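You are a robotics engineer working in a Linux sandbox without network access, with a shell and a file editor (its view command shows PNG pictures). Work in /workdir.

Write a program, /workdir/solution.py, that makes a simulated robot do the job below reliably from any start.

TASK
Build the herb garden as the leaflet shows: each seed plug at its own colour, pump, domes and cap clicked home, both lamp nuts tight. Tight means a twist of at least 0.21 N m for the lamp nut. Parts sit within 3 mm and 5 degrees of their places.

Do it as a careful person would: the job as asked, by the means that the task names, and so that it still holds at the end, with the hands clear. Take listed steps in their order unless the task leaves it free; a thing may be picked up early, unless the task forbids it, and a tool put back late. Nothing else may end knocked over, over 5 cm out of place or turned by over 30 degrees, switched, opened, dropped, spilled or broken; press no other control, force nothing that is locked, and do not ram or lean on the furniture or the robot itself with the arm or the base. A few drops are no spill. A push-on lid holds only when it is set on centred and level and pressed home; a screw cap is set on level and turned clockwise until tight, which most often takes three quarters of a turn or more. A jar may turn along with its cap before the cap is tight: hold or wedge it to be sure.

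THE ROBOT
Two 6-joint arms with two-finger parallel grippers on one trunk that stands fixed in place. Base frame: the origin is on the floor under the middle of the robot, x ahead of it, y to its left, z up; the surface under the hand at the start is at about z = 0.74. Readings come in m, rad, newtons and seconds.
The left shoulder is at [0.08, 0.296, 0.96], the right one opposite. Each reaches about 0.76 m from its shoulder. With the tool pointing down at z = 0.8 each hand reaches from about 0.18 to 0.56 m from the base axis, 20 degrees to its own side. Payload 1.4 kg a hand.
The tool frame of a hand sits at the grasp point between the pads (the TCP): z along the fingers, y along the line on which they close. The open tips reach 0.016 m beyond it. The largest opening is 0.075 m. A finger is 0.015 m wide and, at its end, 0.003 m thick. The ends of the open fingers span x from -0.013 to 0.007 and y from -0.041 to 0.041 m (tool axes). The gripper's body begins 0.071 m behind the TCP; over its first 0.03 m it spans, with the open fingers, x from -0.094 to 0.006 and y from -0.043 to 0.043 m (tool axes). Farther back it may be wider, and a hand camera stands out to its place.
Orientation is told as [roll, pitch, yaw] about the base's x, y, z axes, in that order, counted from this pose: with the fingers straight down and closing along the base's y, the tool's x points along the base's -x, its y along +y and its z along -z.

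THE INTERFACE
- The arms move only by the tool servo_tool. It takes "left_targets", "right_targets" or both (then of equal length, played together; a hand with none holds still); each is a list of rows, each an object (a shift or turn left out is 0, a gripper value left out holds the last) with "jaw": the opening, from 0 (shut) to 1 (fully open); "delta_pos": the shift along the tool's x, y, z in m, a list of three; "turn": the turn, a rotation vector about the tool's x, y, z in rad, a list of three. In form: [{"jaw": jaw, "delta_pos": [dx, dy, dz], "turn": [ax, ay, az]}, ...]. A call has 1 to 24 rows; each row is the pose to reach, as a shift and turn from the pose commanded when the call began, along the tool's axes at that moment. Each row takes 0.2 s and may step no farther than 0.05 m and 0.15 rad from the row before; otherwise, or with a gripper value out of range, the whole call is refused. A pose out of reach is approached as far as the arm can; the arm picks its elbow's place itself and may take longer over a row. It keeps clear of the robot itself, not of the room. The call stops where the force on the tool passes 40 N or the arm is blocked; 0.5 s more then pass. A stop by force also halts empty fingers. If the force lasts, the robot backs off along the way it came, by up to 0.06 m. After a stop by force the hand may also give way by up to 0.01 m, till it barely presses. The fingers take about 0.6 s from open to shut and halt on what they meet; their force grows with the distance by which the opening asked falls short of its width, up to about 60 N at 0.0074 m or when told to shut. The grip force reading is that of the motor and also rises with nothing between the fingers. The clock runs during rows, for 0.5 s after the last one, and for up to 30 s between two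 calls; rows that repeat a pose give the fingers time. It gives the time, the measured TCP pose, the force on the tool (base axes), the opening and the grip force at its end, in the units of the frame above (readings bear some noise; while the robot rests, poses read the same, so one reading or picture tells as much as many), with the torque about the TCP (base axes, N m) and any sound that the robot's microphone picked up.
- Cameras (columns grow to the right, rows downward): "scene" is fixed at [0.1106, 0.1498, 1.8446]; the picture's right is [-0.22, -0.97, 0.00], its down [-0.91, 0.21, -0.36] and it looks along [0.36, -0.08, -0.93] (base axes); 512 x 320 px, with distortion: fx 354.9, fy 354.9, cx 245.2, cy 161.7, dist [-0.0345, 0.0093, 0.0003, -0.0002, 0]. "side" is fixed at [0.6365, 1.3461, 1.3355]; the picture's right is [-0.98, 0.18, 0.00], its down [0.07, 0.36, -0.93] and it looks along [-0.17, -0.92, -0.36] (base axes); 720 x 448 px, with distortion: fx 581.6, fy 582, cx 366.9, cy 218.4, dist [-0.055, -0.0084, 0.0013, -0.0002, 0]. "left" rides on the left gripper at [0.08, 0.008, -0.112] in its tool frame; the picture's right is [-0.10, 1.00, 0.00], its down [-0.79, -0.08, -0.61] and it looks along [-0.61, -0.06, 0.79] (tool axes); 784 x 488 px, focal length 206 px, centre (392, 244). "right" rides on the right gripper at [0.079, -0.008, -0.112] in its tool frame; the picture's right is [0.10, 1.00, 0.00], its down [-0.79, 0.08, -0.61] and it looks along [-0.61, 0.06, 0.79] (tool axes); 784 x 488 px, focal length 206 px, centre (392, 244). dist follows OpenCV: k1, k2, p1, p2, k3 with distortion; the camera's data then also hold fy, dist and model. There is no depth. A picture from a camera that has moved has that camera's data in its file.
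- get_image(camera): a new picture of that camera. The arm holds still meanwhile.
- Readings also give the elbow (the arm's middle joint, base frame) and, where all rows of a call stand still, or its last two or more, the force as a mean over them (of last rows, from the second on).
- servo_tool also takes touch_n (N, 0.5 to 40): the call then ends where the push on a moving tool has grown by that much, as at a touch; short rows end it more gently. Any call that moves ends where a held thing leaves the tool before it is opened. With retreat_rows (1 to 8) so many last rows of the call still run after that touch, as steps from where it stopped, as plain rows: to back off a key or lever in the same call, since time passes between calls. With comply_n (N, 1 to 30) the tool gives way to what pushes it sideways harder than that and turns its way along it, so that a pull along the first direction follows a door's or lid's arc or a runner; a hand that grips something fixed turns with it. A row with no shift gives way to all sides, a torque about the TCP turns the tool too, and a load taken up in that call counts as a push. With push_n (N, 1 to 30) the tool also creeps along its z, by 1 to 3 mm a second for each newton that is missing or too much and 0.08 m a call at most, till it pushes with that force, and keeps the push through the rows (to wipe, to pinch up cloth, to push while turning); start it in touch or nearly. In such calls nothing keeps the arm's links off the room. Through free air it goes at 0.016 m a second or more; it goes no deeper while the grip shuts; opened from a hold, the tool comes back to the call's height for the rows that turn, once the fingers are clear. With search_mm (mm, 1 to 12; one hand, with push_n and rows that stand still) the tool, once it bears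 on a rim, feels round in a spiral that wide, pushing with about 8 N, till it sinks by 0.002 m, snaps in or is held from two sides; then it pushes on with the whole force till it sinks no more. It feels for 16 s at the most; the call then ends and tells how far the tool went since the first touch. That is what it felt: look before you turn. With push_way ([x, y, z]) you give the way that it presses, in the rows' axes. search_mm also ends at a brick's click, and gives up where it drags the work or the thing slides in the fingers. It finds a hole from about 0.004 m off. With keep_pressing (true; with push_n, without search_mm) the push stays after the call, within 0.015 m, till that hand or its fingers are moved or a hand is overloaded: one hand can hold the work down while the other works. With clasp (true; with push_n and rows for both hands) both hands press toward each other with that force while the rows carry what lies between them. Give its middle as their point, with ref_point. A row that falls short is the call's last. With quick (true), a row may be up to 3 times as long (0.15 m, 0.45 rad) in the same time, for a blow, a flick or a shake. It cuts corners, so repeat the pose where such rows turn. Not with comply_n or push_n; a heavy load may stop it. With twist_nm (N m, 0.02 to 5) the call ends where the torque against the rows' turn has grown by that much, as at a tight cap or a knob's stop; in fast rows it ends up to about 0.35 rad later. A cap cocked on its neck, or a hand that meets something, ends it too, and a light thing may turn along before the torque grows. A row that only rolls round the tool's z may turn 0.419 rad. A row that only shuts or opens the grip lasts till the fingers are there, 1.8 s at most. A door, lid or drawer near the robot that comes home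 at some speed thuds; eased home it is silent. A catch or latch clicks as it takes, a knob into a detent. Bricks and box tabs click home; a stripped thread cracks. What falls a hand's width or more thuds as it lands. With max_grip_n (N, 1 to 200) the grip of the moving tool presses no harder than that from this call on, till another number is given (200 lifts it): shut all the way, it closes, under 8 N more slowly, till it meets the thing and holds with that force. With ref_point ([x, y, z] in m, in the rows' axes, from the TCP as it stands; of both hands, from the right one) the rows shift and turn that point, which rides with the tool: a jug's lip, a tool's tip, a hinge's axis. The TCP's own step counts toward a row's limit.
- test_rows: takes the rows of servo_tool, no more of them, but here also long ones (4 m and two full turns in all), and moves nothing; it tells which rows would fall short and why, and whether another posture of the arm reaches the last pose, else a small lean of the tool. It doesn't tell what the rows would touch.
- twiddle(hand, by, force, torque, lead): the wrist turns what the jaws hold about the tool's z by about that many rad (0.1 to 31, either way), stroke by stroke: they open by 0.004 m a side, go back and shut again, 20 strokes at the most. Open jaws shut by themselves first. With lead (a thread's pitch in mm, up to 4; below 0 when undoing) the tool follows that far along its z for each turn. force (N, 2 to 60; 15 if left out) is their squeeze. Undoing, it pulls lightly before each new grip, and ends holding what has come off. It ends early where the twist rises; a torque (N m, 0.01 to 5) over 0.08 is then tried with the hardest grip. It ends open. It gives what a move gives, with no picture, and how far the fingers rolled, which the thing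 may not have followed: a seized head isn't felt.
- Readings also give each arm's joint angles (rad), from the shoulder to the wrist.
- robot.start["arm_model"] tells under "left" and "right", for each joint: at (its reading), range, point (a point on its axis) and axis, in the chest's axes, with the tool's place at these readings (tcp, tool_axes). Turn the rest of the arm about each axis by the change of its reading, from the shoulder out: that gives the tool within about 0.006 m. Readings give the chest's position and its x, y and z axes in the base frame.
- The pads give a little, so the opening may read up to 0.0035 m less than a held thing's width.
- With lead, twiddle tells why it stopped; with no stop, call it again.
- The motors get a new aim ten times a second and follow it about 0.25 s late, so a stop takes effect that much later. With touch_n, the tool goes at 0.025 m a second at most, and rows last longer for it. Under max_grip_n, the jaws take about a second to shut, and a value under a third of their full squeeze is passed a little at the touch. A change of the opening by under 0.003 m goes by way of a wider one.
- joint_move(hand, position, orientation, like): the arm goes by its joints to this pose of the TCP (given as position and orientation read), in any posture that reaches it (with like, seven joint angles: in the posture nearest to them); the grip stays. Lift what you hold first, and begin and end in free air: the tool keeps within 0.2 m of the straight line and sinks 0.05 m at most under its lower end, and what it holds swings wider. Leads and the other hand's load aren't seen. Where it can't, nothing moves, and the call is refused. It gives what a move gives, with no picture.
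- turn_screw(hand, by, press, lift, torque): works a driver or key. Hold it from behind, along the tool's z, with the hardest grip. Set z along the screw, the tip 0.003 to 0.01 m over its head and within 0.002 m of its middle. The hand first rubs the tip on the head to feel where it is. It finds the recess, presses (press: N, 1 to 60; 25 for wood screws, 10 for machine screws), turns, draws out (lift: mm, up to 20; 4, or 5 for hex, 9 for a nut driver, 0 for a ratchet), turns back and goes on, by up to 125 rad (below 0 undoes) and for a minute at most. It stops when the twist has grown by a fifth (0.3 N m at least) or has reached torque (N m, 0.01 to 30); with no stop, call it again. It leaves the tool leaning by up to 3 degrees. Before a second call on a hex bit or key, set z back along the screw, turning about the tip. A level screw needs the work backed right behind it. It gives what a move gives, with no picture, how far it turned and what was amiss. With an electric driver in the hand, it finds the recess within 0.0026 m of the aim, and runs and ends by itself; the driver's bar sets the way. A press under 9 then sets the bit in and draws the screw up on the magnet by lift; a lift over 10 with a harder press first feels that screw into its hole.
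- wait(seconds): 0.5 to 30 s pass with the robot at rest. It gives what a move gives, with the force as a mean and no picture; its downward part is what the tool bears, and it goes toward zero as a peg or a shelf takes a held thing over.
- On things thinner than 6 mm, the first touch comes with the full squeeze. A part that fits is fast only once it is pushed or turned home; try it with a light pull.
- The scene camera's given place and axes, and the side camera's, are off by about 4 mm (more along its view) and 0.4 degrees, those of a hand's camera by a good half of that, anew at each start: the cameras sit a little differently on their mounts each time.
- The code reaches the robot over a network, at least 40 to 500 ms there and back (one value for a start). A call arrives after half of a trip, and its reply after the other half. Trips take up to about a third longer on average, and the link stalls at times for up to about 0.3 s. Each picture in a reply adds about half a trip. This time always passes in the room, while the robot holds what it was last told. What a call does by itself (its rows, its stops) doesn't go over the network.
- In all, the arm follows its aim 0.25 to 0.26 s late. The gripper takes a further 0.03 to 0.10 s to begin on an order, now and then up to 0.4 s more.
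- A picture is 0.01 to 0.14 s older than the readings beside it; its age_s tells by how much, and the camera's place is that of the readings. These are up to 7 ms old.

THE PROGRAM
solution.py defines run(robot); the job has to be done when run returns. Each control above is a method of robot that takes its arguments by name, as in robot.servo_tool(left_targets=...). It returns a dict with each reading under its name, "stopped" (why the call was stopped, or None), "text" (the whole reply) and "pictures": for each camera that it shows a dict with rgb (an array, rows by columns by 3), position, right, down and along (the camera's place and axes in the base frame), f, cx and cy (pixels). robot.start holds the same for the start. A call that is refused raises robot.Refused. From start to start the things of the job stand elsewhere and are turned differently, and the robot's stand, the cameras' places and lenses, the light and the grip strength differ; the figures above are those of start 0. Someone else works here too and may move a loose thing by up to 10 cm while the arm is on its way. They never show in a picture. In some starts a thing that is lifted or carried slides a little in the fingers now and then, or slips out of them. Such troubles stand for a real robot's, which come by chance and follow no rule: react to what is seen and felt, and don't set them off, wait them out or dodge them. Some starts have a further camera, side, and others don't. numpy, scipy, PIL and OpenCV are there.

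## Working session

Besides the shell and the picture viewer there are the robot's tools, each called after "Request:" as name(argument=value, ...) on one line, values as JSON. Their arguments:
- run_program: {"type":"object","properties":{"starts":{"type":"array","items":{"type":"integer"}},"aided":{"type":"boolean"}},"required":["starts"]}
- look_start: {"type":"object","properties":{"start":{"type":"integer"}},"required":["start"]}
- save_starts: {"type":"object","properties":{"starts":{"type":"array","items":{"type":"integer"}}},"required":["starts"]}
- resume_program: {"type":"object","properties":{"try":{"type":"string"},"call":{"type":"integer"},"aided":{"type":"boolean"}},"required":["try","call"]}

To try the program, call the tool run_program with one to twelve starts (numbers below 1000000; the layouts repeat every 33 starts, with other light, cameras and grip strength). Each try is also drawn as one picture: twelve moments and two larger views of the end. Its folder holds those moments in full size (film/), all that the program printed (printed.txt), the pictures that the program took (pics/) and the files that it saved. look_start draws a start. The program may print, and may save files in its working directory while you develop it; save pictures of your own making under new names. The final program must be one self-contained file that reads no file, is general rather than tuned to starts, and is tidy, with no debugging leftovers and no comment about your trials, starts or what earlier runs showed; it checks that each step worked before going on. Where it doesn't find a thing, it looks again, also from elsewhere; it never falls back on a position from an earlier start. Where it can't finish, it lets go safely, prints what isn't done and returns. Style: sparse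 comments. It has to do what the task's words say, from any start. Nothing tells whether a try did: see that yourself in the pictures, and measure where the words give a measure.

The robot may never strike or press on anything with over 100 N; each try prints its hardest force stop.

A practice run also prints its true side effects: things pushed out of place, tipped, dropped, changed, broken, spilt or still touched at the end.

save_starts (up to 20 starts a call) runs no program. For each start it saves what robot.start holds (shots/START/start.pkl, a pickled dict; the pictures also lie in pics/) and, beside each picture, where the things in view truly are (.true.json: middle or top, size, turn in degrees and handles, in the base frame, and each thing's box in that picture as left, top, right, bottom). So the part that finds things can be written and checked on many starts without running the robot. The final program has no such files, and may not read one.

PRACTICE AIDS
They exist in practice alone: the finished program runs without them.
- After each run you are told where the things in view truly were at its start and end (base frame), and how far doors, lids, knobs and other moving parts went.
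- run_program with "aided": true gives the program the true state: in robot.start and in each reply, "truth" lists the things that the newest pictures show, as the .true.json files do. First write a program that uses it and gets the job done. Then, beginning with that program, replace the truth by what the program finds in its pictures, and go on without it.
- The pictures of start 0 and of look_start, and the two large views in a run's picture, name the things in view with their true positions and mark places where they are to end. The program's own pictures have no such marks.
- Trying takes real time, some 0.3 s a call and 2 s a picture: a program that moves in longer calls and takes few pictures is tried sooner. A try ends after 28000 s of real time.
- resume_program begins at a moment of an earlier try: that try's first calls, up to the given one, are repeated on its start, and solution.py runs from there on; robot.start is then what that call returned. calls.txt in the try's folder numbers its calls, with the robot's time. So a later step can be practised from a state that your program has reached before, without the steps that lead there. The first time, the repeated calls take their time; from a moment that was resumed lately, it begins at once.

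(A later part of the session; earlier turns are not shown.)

```bash
cd /workdir && cat src/10_grasps.py src/11_hands.py
```

```text
# ---------------------------------------------------------------- choosing grasps

Grip = namedtuple('Grip', 'widths tips force')
Hold = namedtuple('Hold', 'cost arm lean azimuth width G')


def all_round(width):
    return dict.fromkeys(range(0, 360, 15), width)


# A part's width (mm) at each turn of the hand about it, the height of the fingertips on it, and the squeeze.
GRIPS = {'basket': Grip(all_round(33), 41.5, 20), 'dome': Grip(all_round(39.8), 12, 45),
         'cap': Grip(all_round(35.6), 4.5, 50), 'nut': Grip(all_round(31.5), 3.5, 25),
         'deck': Grip(all_round(26.6), 8, 50), 'pump': Grip({0: 31.7, 90: 39.7, 180: 31.7, 270: 39.7}, 11, 55),
         'post': Grip(dict.fromkeys((0, 90, 180, 270), 15.8), 122, 50), 'bar': Grip({0: 48, 180: 48}, 3, 30),
         'tank': Grip({90: 37, 270: 37}, 55, 35), **dict.fromkeys(HERBS, Grip(all_round(24), 48.5, 20))}
LEANS = (0, 10, 20, 30, 40, 50, 57)
STEEP_LEANS = (-45, -38, 63, 70)
TIP_LEANS = (10, 25, 44, 50, 55, 60, 70)
SPARE = 0.014
PAD = np.array([0.5, 0, 10]) * MM


@functools.lru_cache(maxsize=None)
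def grasp_pose(kind, lean, azimuth):
    """The hand's pose in a part's axes."""
    tips = max(6.1 * np.sin(lean * DEG), -4.2 * np.sin(lean * DEG)) + 6 * max(np.cos(lean * DEG), 0)
    return pose(EZ * (GRIPS[kind].tips + tips) * MM, rz(azimuth * DEG) @ ry(-lean * DEG) @ DOWN) @ pose(-PAD)


def makeshifts(thing):
    """Poorer grips, each with its flaw and width: with the very fingertips, on the ends of a lying part, or askew."""
    kind, shape, T = thing.kind, thing.shape, thing.T
    widths, tips, _ = GRIPS[kind]
    if tilt_of(T) < 0.5:
        widths = widths if kind in SYMMETRY else dict.fromkeys(range(0, 360, 5), widths[0])
        higher = np.clip(shape.high[2] - (tips + 10.5) * MM, 0, 0.011)
        for azimuth, width in widths.items():
            yield 0, width * MM, [raised(grasp_pose(kind, lean, azimuth), higher) for lean in TIP_LEANS]
        if kind != 'pump':
            return
        for azimuth in range(0, 360, 30):
            yield 2, 7.2 * MM, [raised(grasp_pose(kind, lean, azimuth), 0.018) for lean in LEANS[:3]]
    yaw = np.arctan2(*T[1::-1, 2 * (0.5 < tilt_of(T) < 2.6)])
    for turn, rise, slide in itertools.product(range(0, 360, 15 if kind == 'pump' else 90), (0, 3, 6), (0, -0.5, 0.5)):
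        frame = pose(thing.middle + rise * MM * EZ + slide * shape.centre[2] * T[:3, 2], rz(yaw + turn * DEG))
        x, y, _ = carry(inv(frame) @ T, shape.points).T
        askew = abs(wrap(turn, 90))
        y = y[np.abs(x) < np.abs(x).min() + (14 if askew else 8) * MM]
        if np.ptp(y) < OPEN - SPARE and abs(y.min() + y.max()) < (10 if askew else 4) * MM:
            frame = frame @ pose(EY * (y.min() + y.max()) / 2)
            grips = [inv(T) @ frame @ pose(R=ry(-lean * DEG) @ DOWN) @ pose(-PAD) for lean in LEANS]
            yield 0.5 * rise + abs(slide) + np.sqrt(askew), np.ptp(y), grips


def hover_height(kind):
    return max(0.03, SHAPES[kind].high[2] - GRIPS[kind].tips * MM + 0.012)


def awkwardness(q, T, gap, room):
    lean = 180 - tilt_of(T) / DEG
    return (abs(lean - 10) / 15 + (q[5] / 1.2) ** 2 + 2 * abs(q[4]) + 6 * max(0, 0.9 - q[2])
            + 6 * max(0, 0.2 - joint_margin(q)) + 500 * max(0, 0.008 - gap) + 150 * max(0, 0.02 - room))


def matching(kind, picks, puts):
    """The cheapest pair of holds that are one and the same grip on a part."""
    def grip(hold):
        return hold.arm, hold.lean, hold.azimuth % SYMMETRY.get(kind, 1)

    cheapest = {grip(put): put for put in sorted(puts, key=lambda put: -put.cost)}
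    pairs = [(pick, cheapest.get(grip(pick))) for pick in picks]
    return min(((pick.cost + put.cost, pick, put) for pick, put in pairs if put), key=lambda p: p[0], default=None)


def leading_to(kind, stations, puts):
    """The stations from which a part can go on to one of the puts, with the cost of that added to their holds."""
    return [(T, [hold._replace(cost=hold.cost + pair[0]) for hold in holds])
            for T, holds in stations if (pair := matching(kind, holds, puts or holds))]


def handovers(kind, picks, stations):
    """The cost, the pick and the pose for each station to which one of the picks can bring a part."""
    return [(*pair[:2], T) for T, holds in stations if (pair := matching(kind, picks, holds))]


class Planner(Mover):
    """Decides how to hold a part, and where to set it down between two grips."""

    def rate(self, arm, poses, width, rise, things, margin=0.07):
        """The cost of each pose of the hand; infinite where it can't come down there from above."""
        costs, usable = np.full(len(poses), np.inf), []
        for k, T in enumerate(poses):
            above = arm.reach(raised(T, rise), margin)
            q = None if above is None else arm.reach(T, margin)
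            if q is not None:
                usable.append((k, above, arm_balls(arm, q, width)))
        if usable:
            balls = np.array([entry[2] for entry in usable])
            body = np.hstack([balls[:, balls[0, :, 3] > 0] + (0, 0, height, 0) for height in (0.02, 0.06)])
            gaps, rooms = clearance(balls, things, TABLE - MM), clearance(body, things, 0)
            for (k, above, _), gap, room in zip(usable, gaps, rooms):
                if gap > 1.5 * MM:
                    shunned = sum(np.exp(-(norm(above - q) / 0.4) ** 2) for q in arm.troubles)
                    cramped = poses[k][0, 3] < 0.33 and max(0, 0.012 - arm.trunk_gap(arm.reach(poses[k], 0)))
                    costs[k] = awkwardness(above, poses[k], gap, room) + 2 * shunned + 200 * cramped
        return costs

    def holds(self, thing, T, leans=LEANS, arms=None, at=(0, 0, 0), rise=0, without=()):
        """The ways to hold a part that lies at this pose, the best first."""
        kind, found, rise = thing.kind, [], max(rise, hover_height(thing.kind))
        widths, things = GRIPS[kind].widths, self.obstacles(thing, *without)
        for arm, width in itertools.product(arms or self.arms, set(widths.values())):
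            grips = [(lean, azimuth, pose(at) @ grasp_pose(kind, lean, azimuth))
                     for lean in leans for azimuth in widths if widths[azimuth] == width]
            grips = [grip for grip in grips if abs(T[2] @ grip[2][:, 1]) < 0.3 and T[2] @ grip[2][:, 2] < -0.3]
            costs = self.rate(arm, [T @ G for _, _, G in grips], width * MM + SPARE, rise, things)
            found += [Hold(cost + 10 * abs(T[2] @ G[:, 1]), arm, lean, azimuth, width * MM, G)
                      for cost, (lean, azimuth, G) in zip(costs, grips) if cost < np.inf]
        return sorted(found, key=lambda hold: hold.cost)

    def any_holds(self, thing, T, *without):
        leans = LEANS + STEEP_LEANS + tuple(range(80, 315, 10) if tilt_of(T) > 0.5 else ())
        return self.holds(thing, T, leans, without=without)

    def inspect(self, thing):
        """Finds out how a small part lies, from close by and from several sides."""
        poses = [pose(thing.middle + 0.05 * EZ) @ grasp_pose('nut', lean, azimuth)
                 for lean in (10, 25, 40, 55) for azimuth in range(0, 360, 20)]
        arm, costs = min(((arm, self.rate(arm, poses, OPEN, 0, self.obstacles())) for arm in self.arms),
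                         key=lambda entry: np.sort(entry[1])[:8].clip(max=20).sum())
        views = []
        while len(views) < 3 and costs.min() < np.inf:
            T = poses[costs.argmin()]
            costs[[other[:3, 1] @ T[:3, 1] > 0.6 for other in poses]] = np.inf
            self.go({arm: arm.solve(T)}, OPEN)
            views.append(self.glance(arm, thing))
        if views:
            self.world.reconsider(thing, views)

    def spots(self, thing, arms, reserved, handy=0.37):
        """Free places for a part, the handiest first."""
        world = self.world
        if thing.kind == 'deck':
            yield carry(world.the('tank').T, EZ * SHAPES['tank'].high[2])
            return
        low, high = world.bounds
        places = np.array(list(itertools.product(*map(np.arange, low + 0.04, high - 0.04, (0.01, 0.01)), [TABLE])))
        for bar in world.all('bar'):
            if thing.kind not in ('nut', 'post') and not bar.parent:
                places = np.vstack([places, carry(bar.T, np.linspace((-0.12, 0, 0.0158), (0.12, 0, 0.0158), 25))])
        room = np.full(len(places), 1.0)
        for other in (*self.obstacles(thing), *reserved):
            T, shape = other.T, other.shape
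            outside = np.abs(carry(inv(T), places) - shape.centre) - (shape.high - shape.centre)
            level = np.maximum(outside, 0) * norm(T[:2, :3], axis=0)
            room = np.minimum(room, norm(level, axis=1) + (shape is SHAPES['bar']) * (places[:, 2] > TABLE + 0.01))
        cost = 2 * norm(places - thing.middle, axis=1) + 50 * np.maximum(0, 0.065 - room)
        for arm in arms:
            cost += 10 * np.maximum(0, np.abs(norm(places[:, :2] - shoulder(arm.side)[:2, 3], axis=1) - handy) - 0.07)
        cost[room < 0.032] = np.inf
        while cost.min() < np.inf:
            place = places[cost.argmin()]
            cost[norm(places - place, axis=1) < 0.04] = np.inf
            yield place

    def stretch(self, thing, reserved):
        """A makeshift hold on a part that is all but out of reach or hemmed in, and a handier pose for it."""
        kind, things, holds = thing.kind, self.obstacles(thing), []
        for arm, (flaw, width, grips) in itertools.product(self.arms, makeshifts(thing)):
            costs = self.rate(arm, [thing.T @ G for G in grips], width + SPARE, hover_height(kind), things, 0.002)
            holds += [Hold(cost + flaw, arm, None, None, width, G) for cost, G in zip(costs, grips) if cost < np.inf]
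        R = levelled(kind, thing.T)[:3, :3]
        for hold in sorted(holds, key=lambda hold: hold.cost)[:1]:
            for place in itertools.islice(self.spots(thing, [hold.arm], reserved, 0.5), 25):
                poses = [pose(place) @ resting(kind, rz(yaw * DEG) @ R) for yaw in range(-60, 61, 10)]
                costs = self.rate(hold.arm, [T @ hold.G for T in poses], hold.width + SPARE, 0.03, things)
                balls = np.array([shape_balls(raised(T, 0.01), thing.shape) for T in poses])
                costs[clearance(balls, things, 0) < 9 * MM] = np.inf
                if costs.min() < np.inf and self.any_holds(thing, poses[costs.argmin()]):
                    dbg('stretch', hold.G[:3, 3], hold.arm.solve(thing.T @ hold.G))
                    return hold, poses[costs.argmin()]
        self.world.distrust(thing, 0.9)
        raise Mishap(f'the {kind} cannot be gripped where it is')

    def stations(self, thing, place, turns):
        """Each pose in which a part could be set down at a place, with the holds on it there."""
        return [(T, self.any_holds(thing, T)) for T in placements(thing.kind, place, turns, 30)]

    def turning_stations(self, thing, arms, reserved):
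        """Stations near and far for righting a part; one that can roll is not laid on the bar."""
        turns = [R for R in rests(thing.kind) if tilt_of(R) < tilt_of(thing.T) + 0.8]
        for near, handy in itertools.product(dict.fromkeys((arms, arms[:1])), (0.3, 0.42, 0.54)):
            places = (place for place in self.spots(thing, near, reserved, handy)
                      if thing.kind in SYMMETRY or place[2] < TABLE + 0.01)
            for place in itertools.islice(places, 2):
                yield from self.stations(thing, place, turns)

    def plan(self, thing, puts, reserved=()):
        """The hold with which to pick a part up, and where to set it down unless it can go straight to a put."""
        kind, picks = thing.kind, self.any_holds(thing, thing.T)
        if not picks:
            return self.stretch(thing, reserved)
        direct = matching(kind, picks, puts)
        if direct and not reserved:
            return direct[1], None
        arms, stations, options = tuple(dict.fromkeys(hold.arm for hold in picks[:1] + puts[:1])), [], []
        tipped, onward = tilt_of(thing.T) > 0.5, puts
        for place in itertools.islice(self.spots(thing, arms, reserved), 5 if tipped else 25):
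            stations += self.stations(thing, place, [np.eye(3)])
            options = handovers(kind, picks, leading_to(kind, stations, puts))
            if len(options) >= 3:
                break
        if tipped and not options:
            stations += self.turning_stations(thing, arms, reserved)
            for _ in range(5):
                useful = leading_to(kind, stations, onward)
                options = options or sorted(handovers(kind, picks, useful), key=lambda option: option[0])
                onward = puts + [hold for _, holds in useful for hold in holds]
        if options:
            return options[np.argmin([cost + 0.3 * k for k, (cost, _, _) in enumerate(options)])][1:]
        if reserved and puts:
            return self.plan(thing, [], reserved)
        self.world.distrust(thing, 0.9)
        raise Mishap(f'there is no place to set the {kind} down')
# ---------------------------------------------------------------- picking and placing

Aim = namedtuple('Aim', 'point mark turn')
# A rim on which a part can catch, in mm: height over the seat, play, depth that counts as past it, depth to push.
Gate = namedtuple('Gate', 'height play bite depth', defaults=[2.5, 7.5])
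HOPS = np.array([(0, 0), (0, 0), (1, 0), (-1, 0), (0, 1), (0, -1), (2, 0), (-2, 0), (0, 0), (1, 1), (-1, -1),
                 (1, -1), (-1, 1), (3, 0), (-3, 0)])
CLEAR = 7 * MM
CLICK = 16
SWELL = (0.25, 0.5, 0.75, 1, 1, 1, 1, 0.6, 0.2)
NEARLY = (9 * MM, 14 * DEG)
# The deck's way in: row, the low corner's offsets (mm), tilt along and across (degrees), push along, across, down (N).
NESTING = np.array([(0, 7, 3, 3, 2.5, 5, 0, 0, 0), (3, 0, 3, 3, 2.5, 5, 2, 0, 0), (5, 0, 3, 3, 2.5, 5, 2, 0, 0),
                    (9, 0, 3, 2.5, 0, 5, 2, 0, 0), (10, 0, 3, 2.5, 0, 5, 2, 0, 0), (12, 0, 0, 2.5, 0, 5, 0, 2, 0),
                    (14, 0, 0, 2, 0, 5, 0, 2, 0), (19, 0, 0, 0, 0, 0, 0, 2, 0), (20, 0, 0, 0, 0, 0, 0, 1.5, 4),
                    (22, 0, 0, 0, 0, 0, 0, 0, 4), (23, 0, 0, 0, 0, 0, 0, 0, 0)])


class Seat(Frame):
    """Where a part ends, what it passes on its way in, how far the hand may lean and how hard it pushes."""

    def __init__(self, anchor, kind, place, gates, lean, force=0):
        self.parent, self.local = anchor, pose(np.array(place) * MM)
        self.kind, self.gates, self.force = kind, gates, force
        self.overhead = gates[0].height * MM + 0.02
        self.leans = [angle for angle in LEANS + STEEP_LEANS if abs(angle) <= lean]

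    def bears(self, thing, above=3.2 * MM, tilt=7 * DEG):
        off = inv(self.T) @ thing.T
        x, y, z = carry(off, thing.shape.centre) - thing.shape.centre
        turned = thing.kind in SYMMETRY and abs(wrap(yaw_of(off), SYMMETRY[thing.kind] * DEG)) > tilt
        dbg('  in seat', np.array([x, y, z]) / MM, off[:2, 2] / DEG)
        upright = tilt_of(off) < tilt * min(1, 0.05 / thing.shape.radius)
< truncated lines 259-318 >
...lf.look(arm, thing)
            if thing.denied(match, 0.66 if thing.kind in SMALL and world.trust(thing.kind, thing.T) == 1 else SEEN):
                world.distrust(thing, max(0.5, match.support / 0.7))
                raise Mishap(f'the {thing.kind} is not where it was seen')
        things = self.obstacles(thing) if len(holds) == 1 else []
        for arm, T in goals(0.5 * MM).items():
            if self.rate(arm, [T], width + SPARE - MM, 0, things, 0.002)[0] == np.inf:
                raise Surprise(f'the {thing.kind} cannot be gripped as planned')
        leeway = np.clip((opening - width) / 2 - 4.5 * MM, 2.5 * MM, 4.5 * MM)
        self.correct(goals(rise), leeway, 6 * MM)
        self.approach(goals(0), *(3 * MM, 3 * MM, 0.006) * (len(holds) > 1))
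        self.shut(arms, GRIPS[thing.kind].force)
        dbg('gripped', thing.kind, [(arm.width - width) / MM for arm in arms], 'spare %.0f' % ((opening - width) / MM))
        if any(abs(arm.width - width + MM) > 4 * MM for arm in arms):
            self.jaws(arms, opening)
            world.distrust(thing, 0.9)
            raise Mishap(f'the fingers did not close on the {thing.kind}')

    def sunken(self, thing):
        """How far a part stands below the top of what is close around it."""
        balls = shape_balls(thing.T, thing.shape)
        tops = [carry(other.T, other.shape.corners)[:, 2].max() for other in self.obstacles(thing)
                if other.kind != 'leaflet' and clearance(balls, [other], 0) < 2 * MM]
        return max(tops + [TABLE]) - balls[:, 2].min()

    def pick(self, thing, hold):
        arm = hold.arm
        dbg('pick', thing.kind, arm.side, 'lean', hold.lean, 'cost %.1f' % hold.cost, thing.T[:3, 3])
        self.grasp(thing, hold)
        slid = difference(inv(thing.T) @ arm.T, hold.G) * (1, 0, 1, 0, 1, 0)
        thing.parent, thing.local, arm.held = arm, small(slid) @ inv(hold.G), thing
        thing.forget(0)
        thing.loosen(doubt((0.9, 0.4, 0.9), (0.7, 0.9, 1)), arm.T)
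        self.rise([arm], max(0.03, self.sunken(thing) + 0.012))
        self.unsettle(arm)
        self.confirm(arm, thing)
        dbg('  in hand', difference(hold.G, inv(thing.local)) / doubt(1, 1))

    def unsettle(self, arm):
        """Allows for a held part having shifted between the pads; a post can slide till they close on its stud."""
        thing = arm.held
        if not arm.laden:
            raise Mishap(f'the {thing.kind} has slipped out of the fingers')
        slid = SHOULDER + 7 * MM - carry(inv(thing.local), PAD)[2]
        if thing.kind == 'post' and arm.width < 0.01 and slid > 5 * MM:
            thing.local = thing.local @ pose(-slid * EZ)
            thing.loosen(doubt((2, 2, 4), 2))
        thing.loosen(doubt((0.8, 0.1, 0.8), (0.2, 0.8, 0.2)), arm.T)

    def release(self, arm):
        thing, arm.held = arm.held, None
        thing.attach(None)
        thing.loosen(doubt(1.5, 1.5 * min(1, 0.04 / thing.shape.radius)))
        self.jaws([arm], arm.width + SPARE)
        self.rise([arm], hover_height(thing.kind))

    def landed_early(self, arm, height):
        """Pictures hardly show that a post has slid lengthwise in the grip; where it lands does."""
        if arm.held.kind == 'post':
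            arm.held.local = inv(arm.T) @ raised(arm.held.T, -height)
            arm.held.loosen(doubt((1, 1, 1.5), 0))
        raise Mishap(f'the {arm.held.kind} met something on its way down')

    def lower(self, arm, T, gap, *tolerances):
        """Brings a held part down to a gap over the pose in which it touches."""
        self.approach({arm: raised(T, gap) @ inv(arm.held.local)}, *tolerances)
        height = (arm.held.T - T)[2, 3]
        if height > gap + 5.5 * MM:
            self.landed_early(arm, height)

    def best_spin(self, arm, T, rise):
        """Of the turns that leave a held part alike, the one that suits the arm best at this pose."""
        thing = arm.held
        spins = [pose(R=rz(angle * DEG)) for angle in range(0, 360, SYMMETRY.get(thing.kind, 10))]
        poses = [T @ spin @ inv(thing.local) for spin in spins]
        costs = self.rate(arm, poses, arm.width + SPARE - 3 * MM, rise - 5 * MM, self.obstacles(thing), 0.004)
        costs += [20 * abs(hand_pose[2, 1]) for hand_pose in poses]
        if costs.min() == np.inf:
            raise Mishap(f'the {thing.kind} cannot be brought there in this grip')
        return spins[costs.argmin()]

    def watch(self, arm, post):
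        """Brings a hand's camera to see from the side how the post hangs in the other hand."""
        x, y, _ = post.parent.T[:3, 1] * -np.sign(post.parent.T[1, 1] * arm.sign)
        camera = pose(-0.3 * EX, rz(23 * DEG * arm.sign) @ ry(-45 * DEG) @ DOWN) @ pose(-arm.camera.local[:3, 3])
        for turn in (34, 27, 40, 15, 0, -15, -30, -45):
            T = pose((*post.T[:2, 3], TABLE + 0.23), rz(np.arctan2(y, x) + turn * DEG * arm.sign)) @ camera
            if self.rate(arm, [T], 0.01, 0, self.obstacles(), 0.04)[0] < np.inf:
                dbg('  watch', turn)
                return self.follow({arm: self.route(arm, arm.solve(T), 0)}, 0.01)

    def regard(self, arm, *things):
        """Looks at things and at a held part; at a post also with the other hand."""
        self.confirm(arm, *things, arm.held)
        if arm.held.kind == 'post':
            self.unsettle(arm)
            self.look(self.other(arm), *things, arm.held)

    def convey(self, arm, T, *things):
        """Carries a held part to a pose and looks how it has borne the way."""
        self.go({arm: arm.solve(T @ inv(arm.held.local))})
        if arm.held.kind == 'post':
            self.watch(self.other(arm), arm.held)
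        self.unsettle(arm)
        self.regard(arm, *things)

    def set_down(self, arm, T):
        thing = arm.held
        T = T @ self.best_spin(arm, raised(T, 3 * MM), 0.03)
        dbg('set down', thing.kind, T[:3, 3])
        self.convey(arm, raised(T, 0.025))
        self.lower(arm, T, 0, 6 * MM, 1.8 * MM)
        if thing.kind == 'post':
            self.regard(arm)
            dbg('  standing', difference(T, thing.T) / doubt(1, 1))
            if tilt_of(inv(T) @ thing.T) > 3 * DEG > tilt_of(T):
                raise Mishap('the post would not stand')
        self.release(arm)
        self.confirm(arm, thing)
        self.world.ground(thing, carry(T, thing.shape.corners)[:, 2].min())

    def line_up(self, sight, play, hop=(0, 0)):
        """Puts held points where lowering the shoulders alone will bring them to their marks."""
        seen = tight = play < 1.2 * MM
        pushes = dict.fromkeys(self.arms, 0)
        for attempt in range(30):
            aims, goals, worst = sight(seen), {}, 0
            away = next(unit((aim.mark - arm.camera.T[:3, 3]) * (1, 1, 0)) for arm, aim in aims.items())
            for arm, (point, mark, turn) in aims.items():
                sinking = arm.levers(point)[:3, 1]
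                miss = mark - point - sinking * (mark - point)[2] / sinking[2]
                miss += 1.3 * play * (hop[0] * away + hop[1] * cross(EZ, away))
                pushes[arm] = miss + 0.5 * pushes[arm] * (miss * pushes[arm] > 0) * (len(aims) > 1)
                goals[arm] = pose(point + pushes[arm], rz(turn)) @ pose(-point) @ arm.T
                worst = max(worst, norm(miss) + abs(turn) * arm.held.shape.high[0])
                dbg('  line up', 'seen' * seen, miss[:2] / MM, 'turn %.2f tilt' % (turn / DEG), arm.held.T[2, :2] / DEG, 'height %.1f' % ((point - mark)[2] / MM))
            near = bool(worst < play * (1 + 0.05 * attempt * len(aims) ** 2))
            if self.clicked or near and (seen or not tight):
                return aims
            seen = near
            if not near and min((point - mark)[2] for point, mark, _ in aims.values()) < 2 * MM:
                self.dip(aims, -CLEAR)
            elif not near and len(goals) > 1:
                self.glide(goals)
            elif not near:
                turning = any(abs(aim.turn) * arm.held.shape.high[0] > play / 4 for arm, aim in aims.items())
                self.trim(goals, {arm: aim.point for arm, aim in aims.items()}, turning)
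        raise Mishap('a part cannot be lined up with its place')

    def dip(self, aims, depth):
        """Moves the shoulders till the held points should be this far under their marks. Tells how far they are."""
        ways, points = {}, {arm: carry(inv(arm.T), aim.point) for arm, aim in aims.items()}
        for arm, (point, mark, _) in aims.items():
            step = np.eye(6)[1] * (mark[2] - depth - point[2]) / arm.levers(point)[2, 1]
            ways[arm] = list(np.linspace(arm.q, arm.q + step, 4)[1:])
        self.follow(ways)
        return min(aim.mark[2] - carry(arm.T, points[arm])[2] for arm, aim in aims.items())

    def enter(self, sight, gate):
        """Lowers a held part past a rim; when it lands on the rim, lifts it and tries anew close by."""
        for hop in HOPS:
            aims = self.line_up(sight, gate.play * MM, hop)
            for depth in (7.5, gate.depth):
                sunk = self.dip(sight(False), depth * MM)
                dbg('  sunk %.1f' % (sunk / MM))
                if self.clicked or sunk > gate.bite * MM:
                    return
            if sunk < -4 * MM:
                self.landed_early(next(iter(aims)), -sunk)
            self.dip(sight(False), -CLEAR)
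            for arm in aims:
                self.unsettle(arm)
            sight(gate.play >= 1.2)
        raise Mishap('a part does not go into its place')

    def thread(self, arm, seat):
        """Brings a held part over its seat and down past the rims there. Returns its turn on the seat."""
        def sight(anew, height):
            if anew and thing.kind == 'dome':
                self.glance(arm, thing, seat.parent)  # What shows through a dome would mislead.
            elif anew:
                self.regard(arm, seat.parent)
            turn = wrap(yaw_of(seat.T @ spin) - yaw_of(thing.T)) * (thing.kind in SYMMETRY)
            return {arm: Aim(thing.T[:3, 3], carry(seat.T, EZ * height), turn)}

        thing = arm.held
        spin = self.best_spin(arm, raised(seat.T, 3 * MM), seat.overhead)
        self.convey(arm, raised(seat.T @ spin, seat.overhead), seat.parent)
        for gate in seat.gates:
            self.lower(arm, raised(seat.T @ spin, gate.height * MM), CLEAR, 9 * MM, 4 * MM, 0.006)
            self.enter(functools.partial(sight, height=gate.height * MM), gate)
        return spin

    def nest(self, arm, seat):
        """Lays the deck in, one corner first, and lets it down while it leans on the tank's end, then its side."""
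        def tilted(x, y, height, along, across):
            R = ry(toward[0] * along * DEG) @ rx(-toward[1] * across * DEG)
            return seat.T @ corner @ pose((EZ - toward) * (x, y, height) * MM, R) @ inv(deck.local @ corner)

        deck, toward = arm.held, np.array([arm.sign * np.sign(seat.T[1, 0]), -np.sign(seat.T[0, 1]), 0])
        corner = pose(toward * deck.shape.high)
        self.go({arm: arm.solve(tilted(7, 3, 30, 2.5, 5))})
        for height in (16, 3):
            self.unsettle(arm)
            self.confirm(arm, seat.parent, deck)
            self.approach({arm: tilted(7, 3, height, 2.5, 5)}, 2.5 * MM, 2 * MM, 0.005)
            dbg('  corner', (inv(seat.T @ corner) @ deck.T @ corner)[:3, 3] * (toward + EZ) / MM, deck.T[2, :2] / DEG)
        rows = np.array([np.interp(np.arange(1, 25), NESTING[:, 0], column) for column in NESTING.T[1:]]).T
        way = [arm.solve(tilted(*row[:5])) for row in rows]
        pushes = rows[:, 5:] * (toward - EZ) @ seat.T[:3, :3].T
        self.play({arm: [aim + arm.pushing(q, push, seat.T[:3, 3]) - q
                         for q, aim, push in zip(way, arm.lead(way), pushes)]})
        dbg('  nested', difference(seat.T, deck.T) / doubt(1, 1))
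        seat.parent.loosen(doubt((2, 2, 0), (0, 0, 0.5)))
        self.unsettle(arm)
        self.confirm(arm, seat.parent, deck)
        dbg('  in seat', difference(seat.T, deck.T) / doubt(1, 1))
        if carry(inv(seat.T) @ deck.T, deck.shape.solids[0].body.corners)[:, 2].max() > 0.01:
            raise Mishap('the deck lies on the rim of the tank')

    def press(self, arm, T, point, forces):
        """Goes straight to a pose and pushes down there through a point, harder each time till it clicks."""
        for force in forces:
            way = arm.line(T, 0.004)
            pushes = [arm.pushing(way[-1], -force * share * EZ, point) for share in SWELL]
            self.play({arm: arm.lead(way) + pushes + way[-1:]})
            dbg('  pressed', force, difference(T, arm.T) / doubt(1, 1), self.clicked)
            if self.clicked:
                break
        self.world.the('tank').loosen(doubt((0.7, 0.7, 0), (0, 0, 0.2)))

    def tamp(self, arm, thing, seat):
        """Presses a part that has not clicked yet home with the fingertips."""
        self.confirm(arm, seat.parent, thing)
        T = pose(seat.T[:3, 3], rz(yaw_of(thing.T)))
        holds = self.holds(thing, T, (10, 20), [arm], rise=0.04)
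        if holds and seat.bears(thing, *NEARLY):
            top = max(z for x, _, z in thing.shape.corners if x > 0.01)
            T = raised(T @ holds[0].G, top - GRIPS[thing.kind].tips * MM)
            self.approach({arm: raised(T, 0.016)}, 1.5 * MM, 3 * MM)
            self.jaws([arm], 0.016)
            self.press(arm, T, seat.T[:3, 3], (CLICK, 24, 32))
            self.rise([arm], 0.02)
        if not self.clicked:
            self.world.distrust(thing, 0.9)
            raise Mishap(f'the {thing.kind} did not click home')

    def insert(self, arm, seat):
        """Brings a held part all the way into its seat and lets go of it."""
        thing, spin = arm.held, np.eye(4)
        if thing.kind == 'deck':
            self.nest(arm, seat)
        else:
            spin = self.thread(arm, seat)
            T = seat.T @ spin @ inv(thing.local)
            if seat.force:
                self.press(arm, T, seat.T[:3, 3], [seat.force] + [24] * (seat.force == CLICK))
            else:
                self.glide({arm: raised(T, MM)}, 0.004)
        dbg('  down', (thing.T - seat.T)[:3, 3] / MM)
        if seat.force and not self.clicked and not seat.bears(thing, (1.5 if seat.force == CLICK else 3.2) * MM):
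            raise Mishap(f'the {thing.kind} does not go all the way down')
        self.release(arm)
        thing.parent, thing.local = seat.parent, seat.local @ spin
        thing.forget(0.7 * thing.shape.millimetre)
        thing.attach(None)

    def secure(self, arm, thing, seat):
        """Checks a part that lies in its seat, and presses it home if it still has to click."""
        if seat.force != CLICK:
            self.confirm(arm, seat.parent, thing)
            if not seat.bears(thing):
                raise Mishap(f'the {thing.kind} does not sit in its place')
        elif not self.clicked:
            self.tamp(arm, thing, seat)
        seat.take(thing)
```

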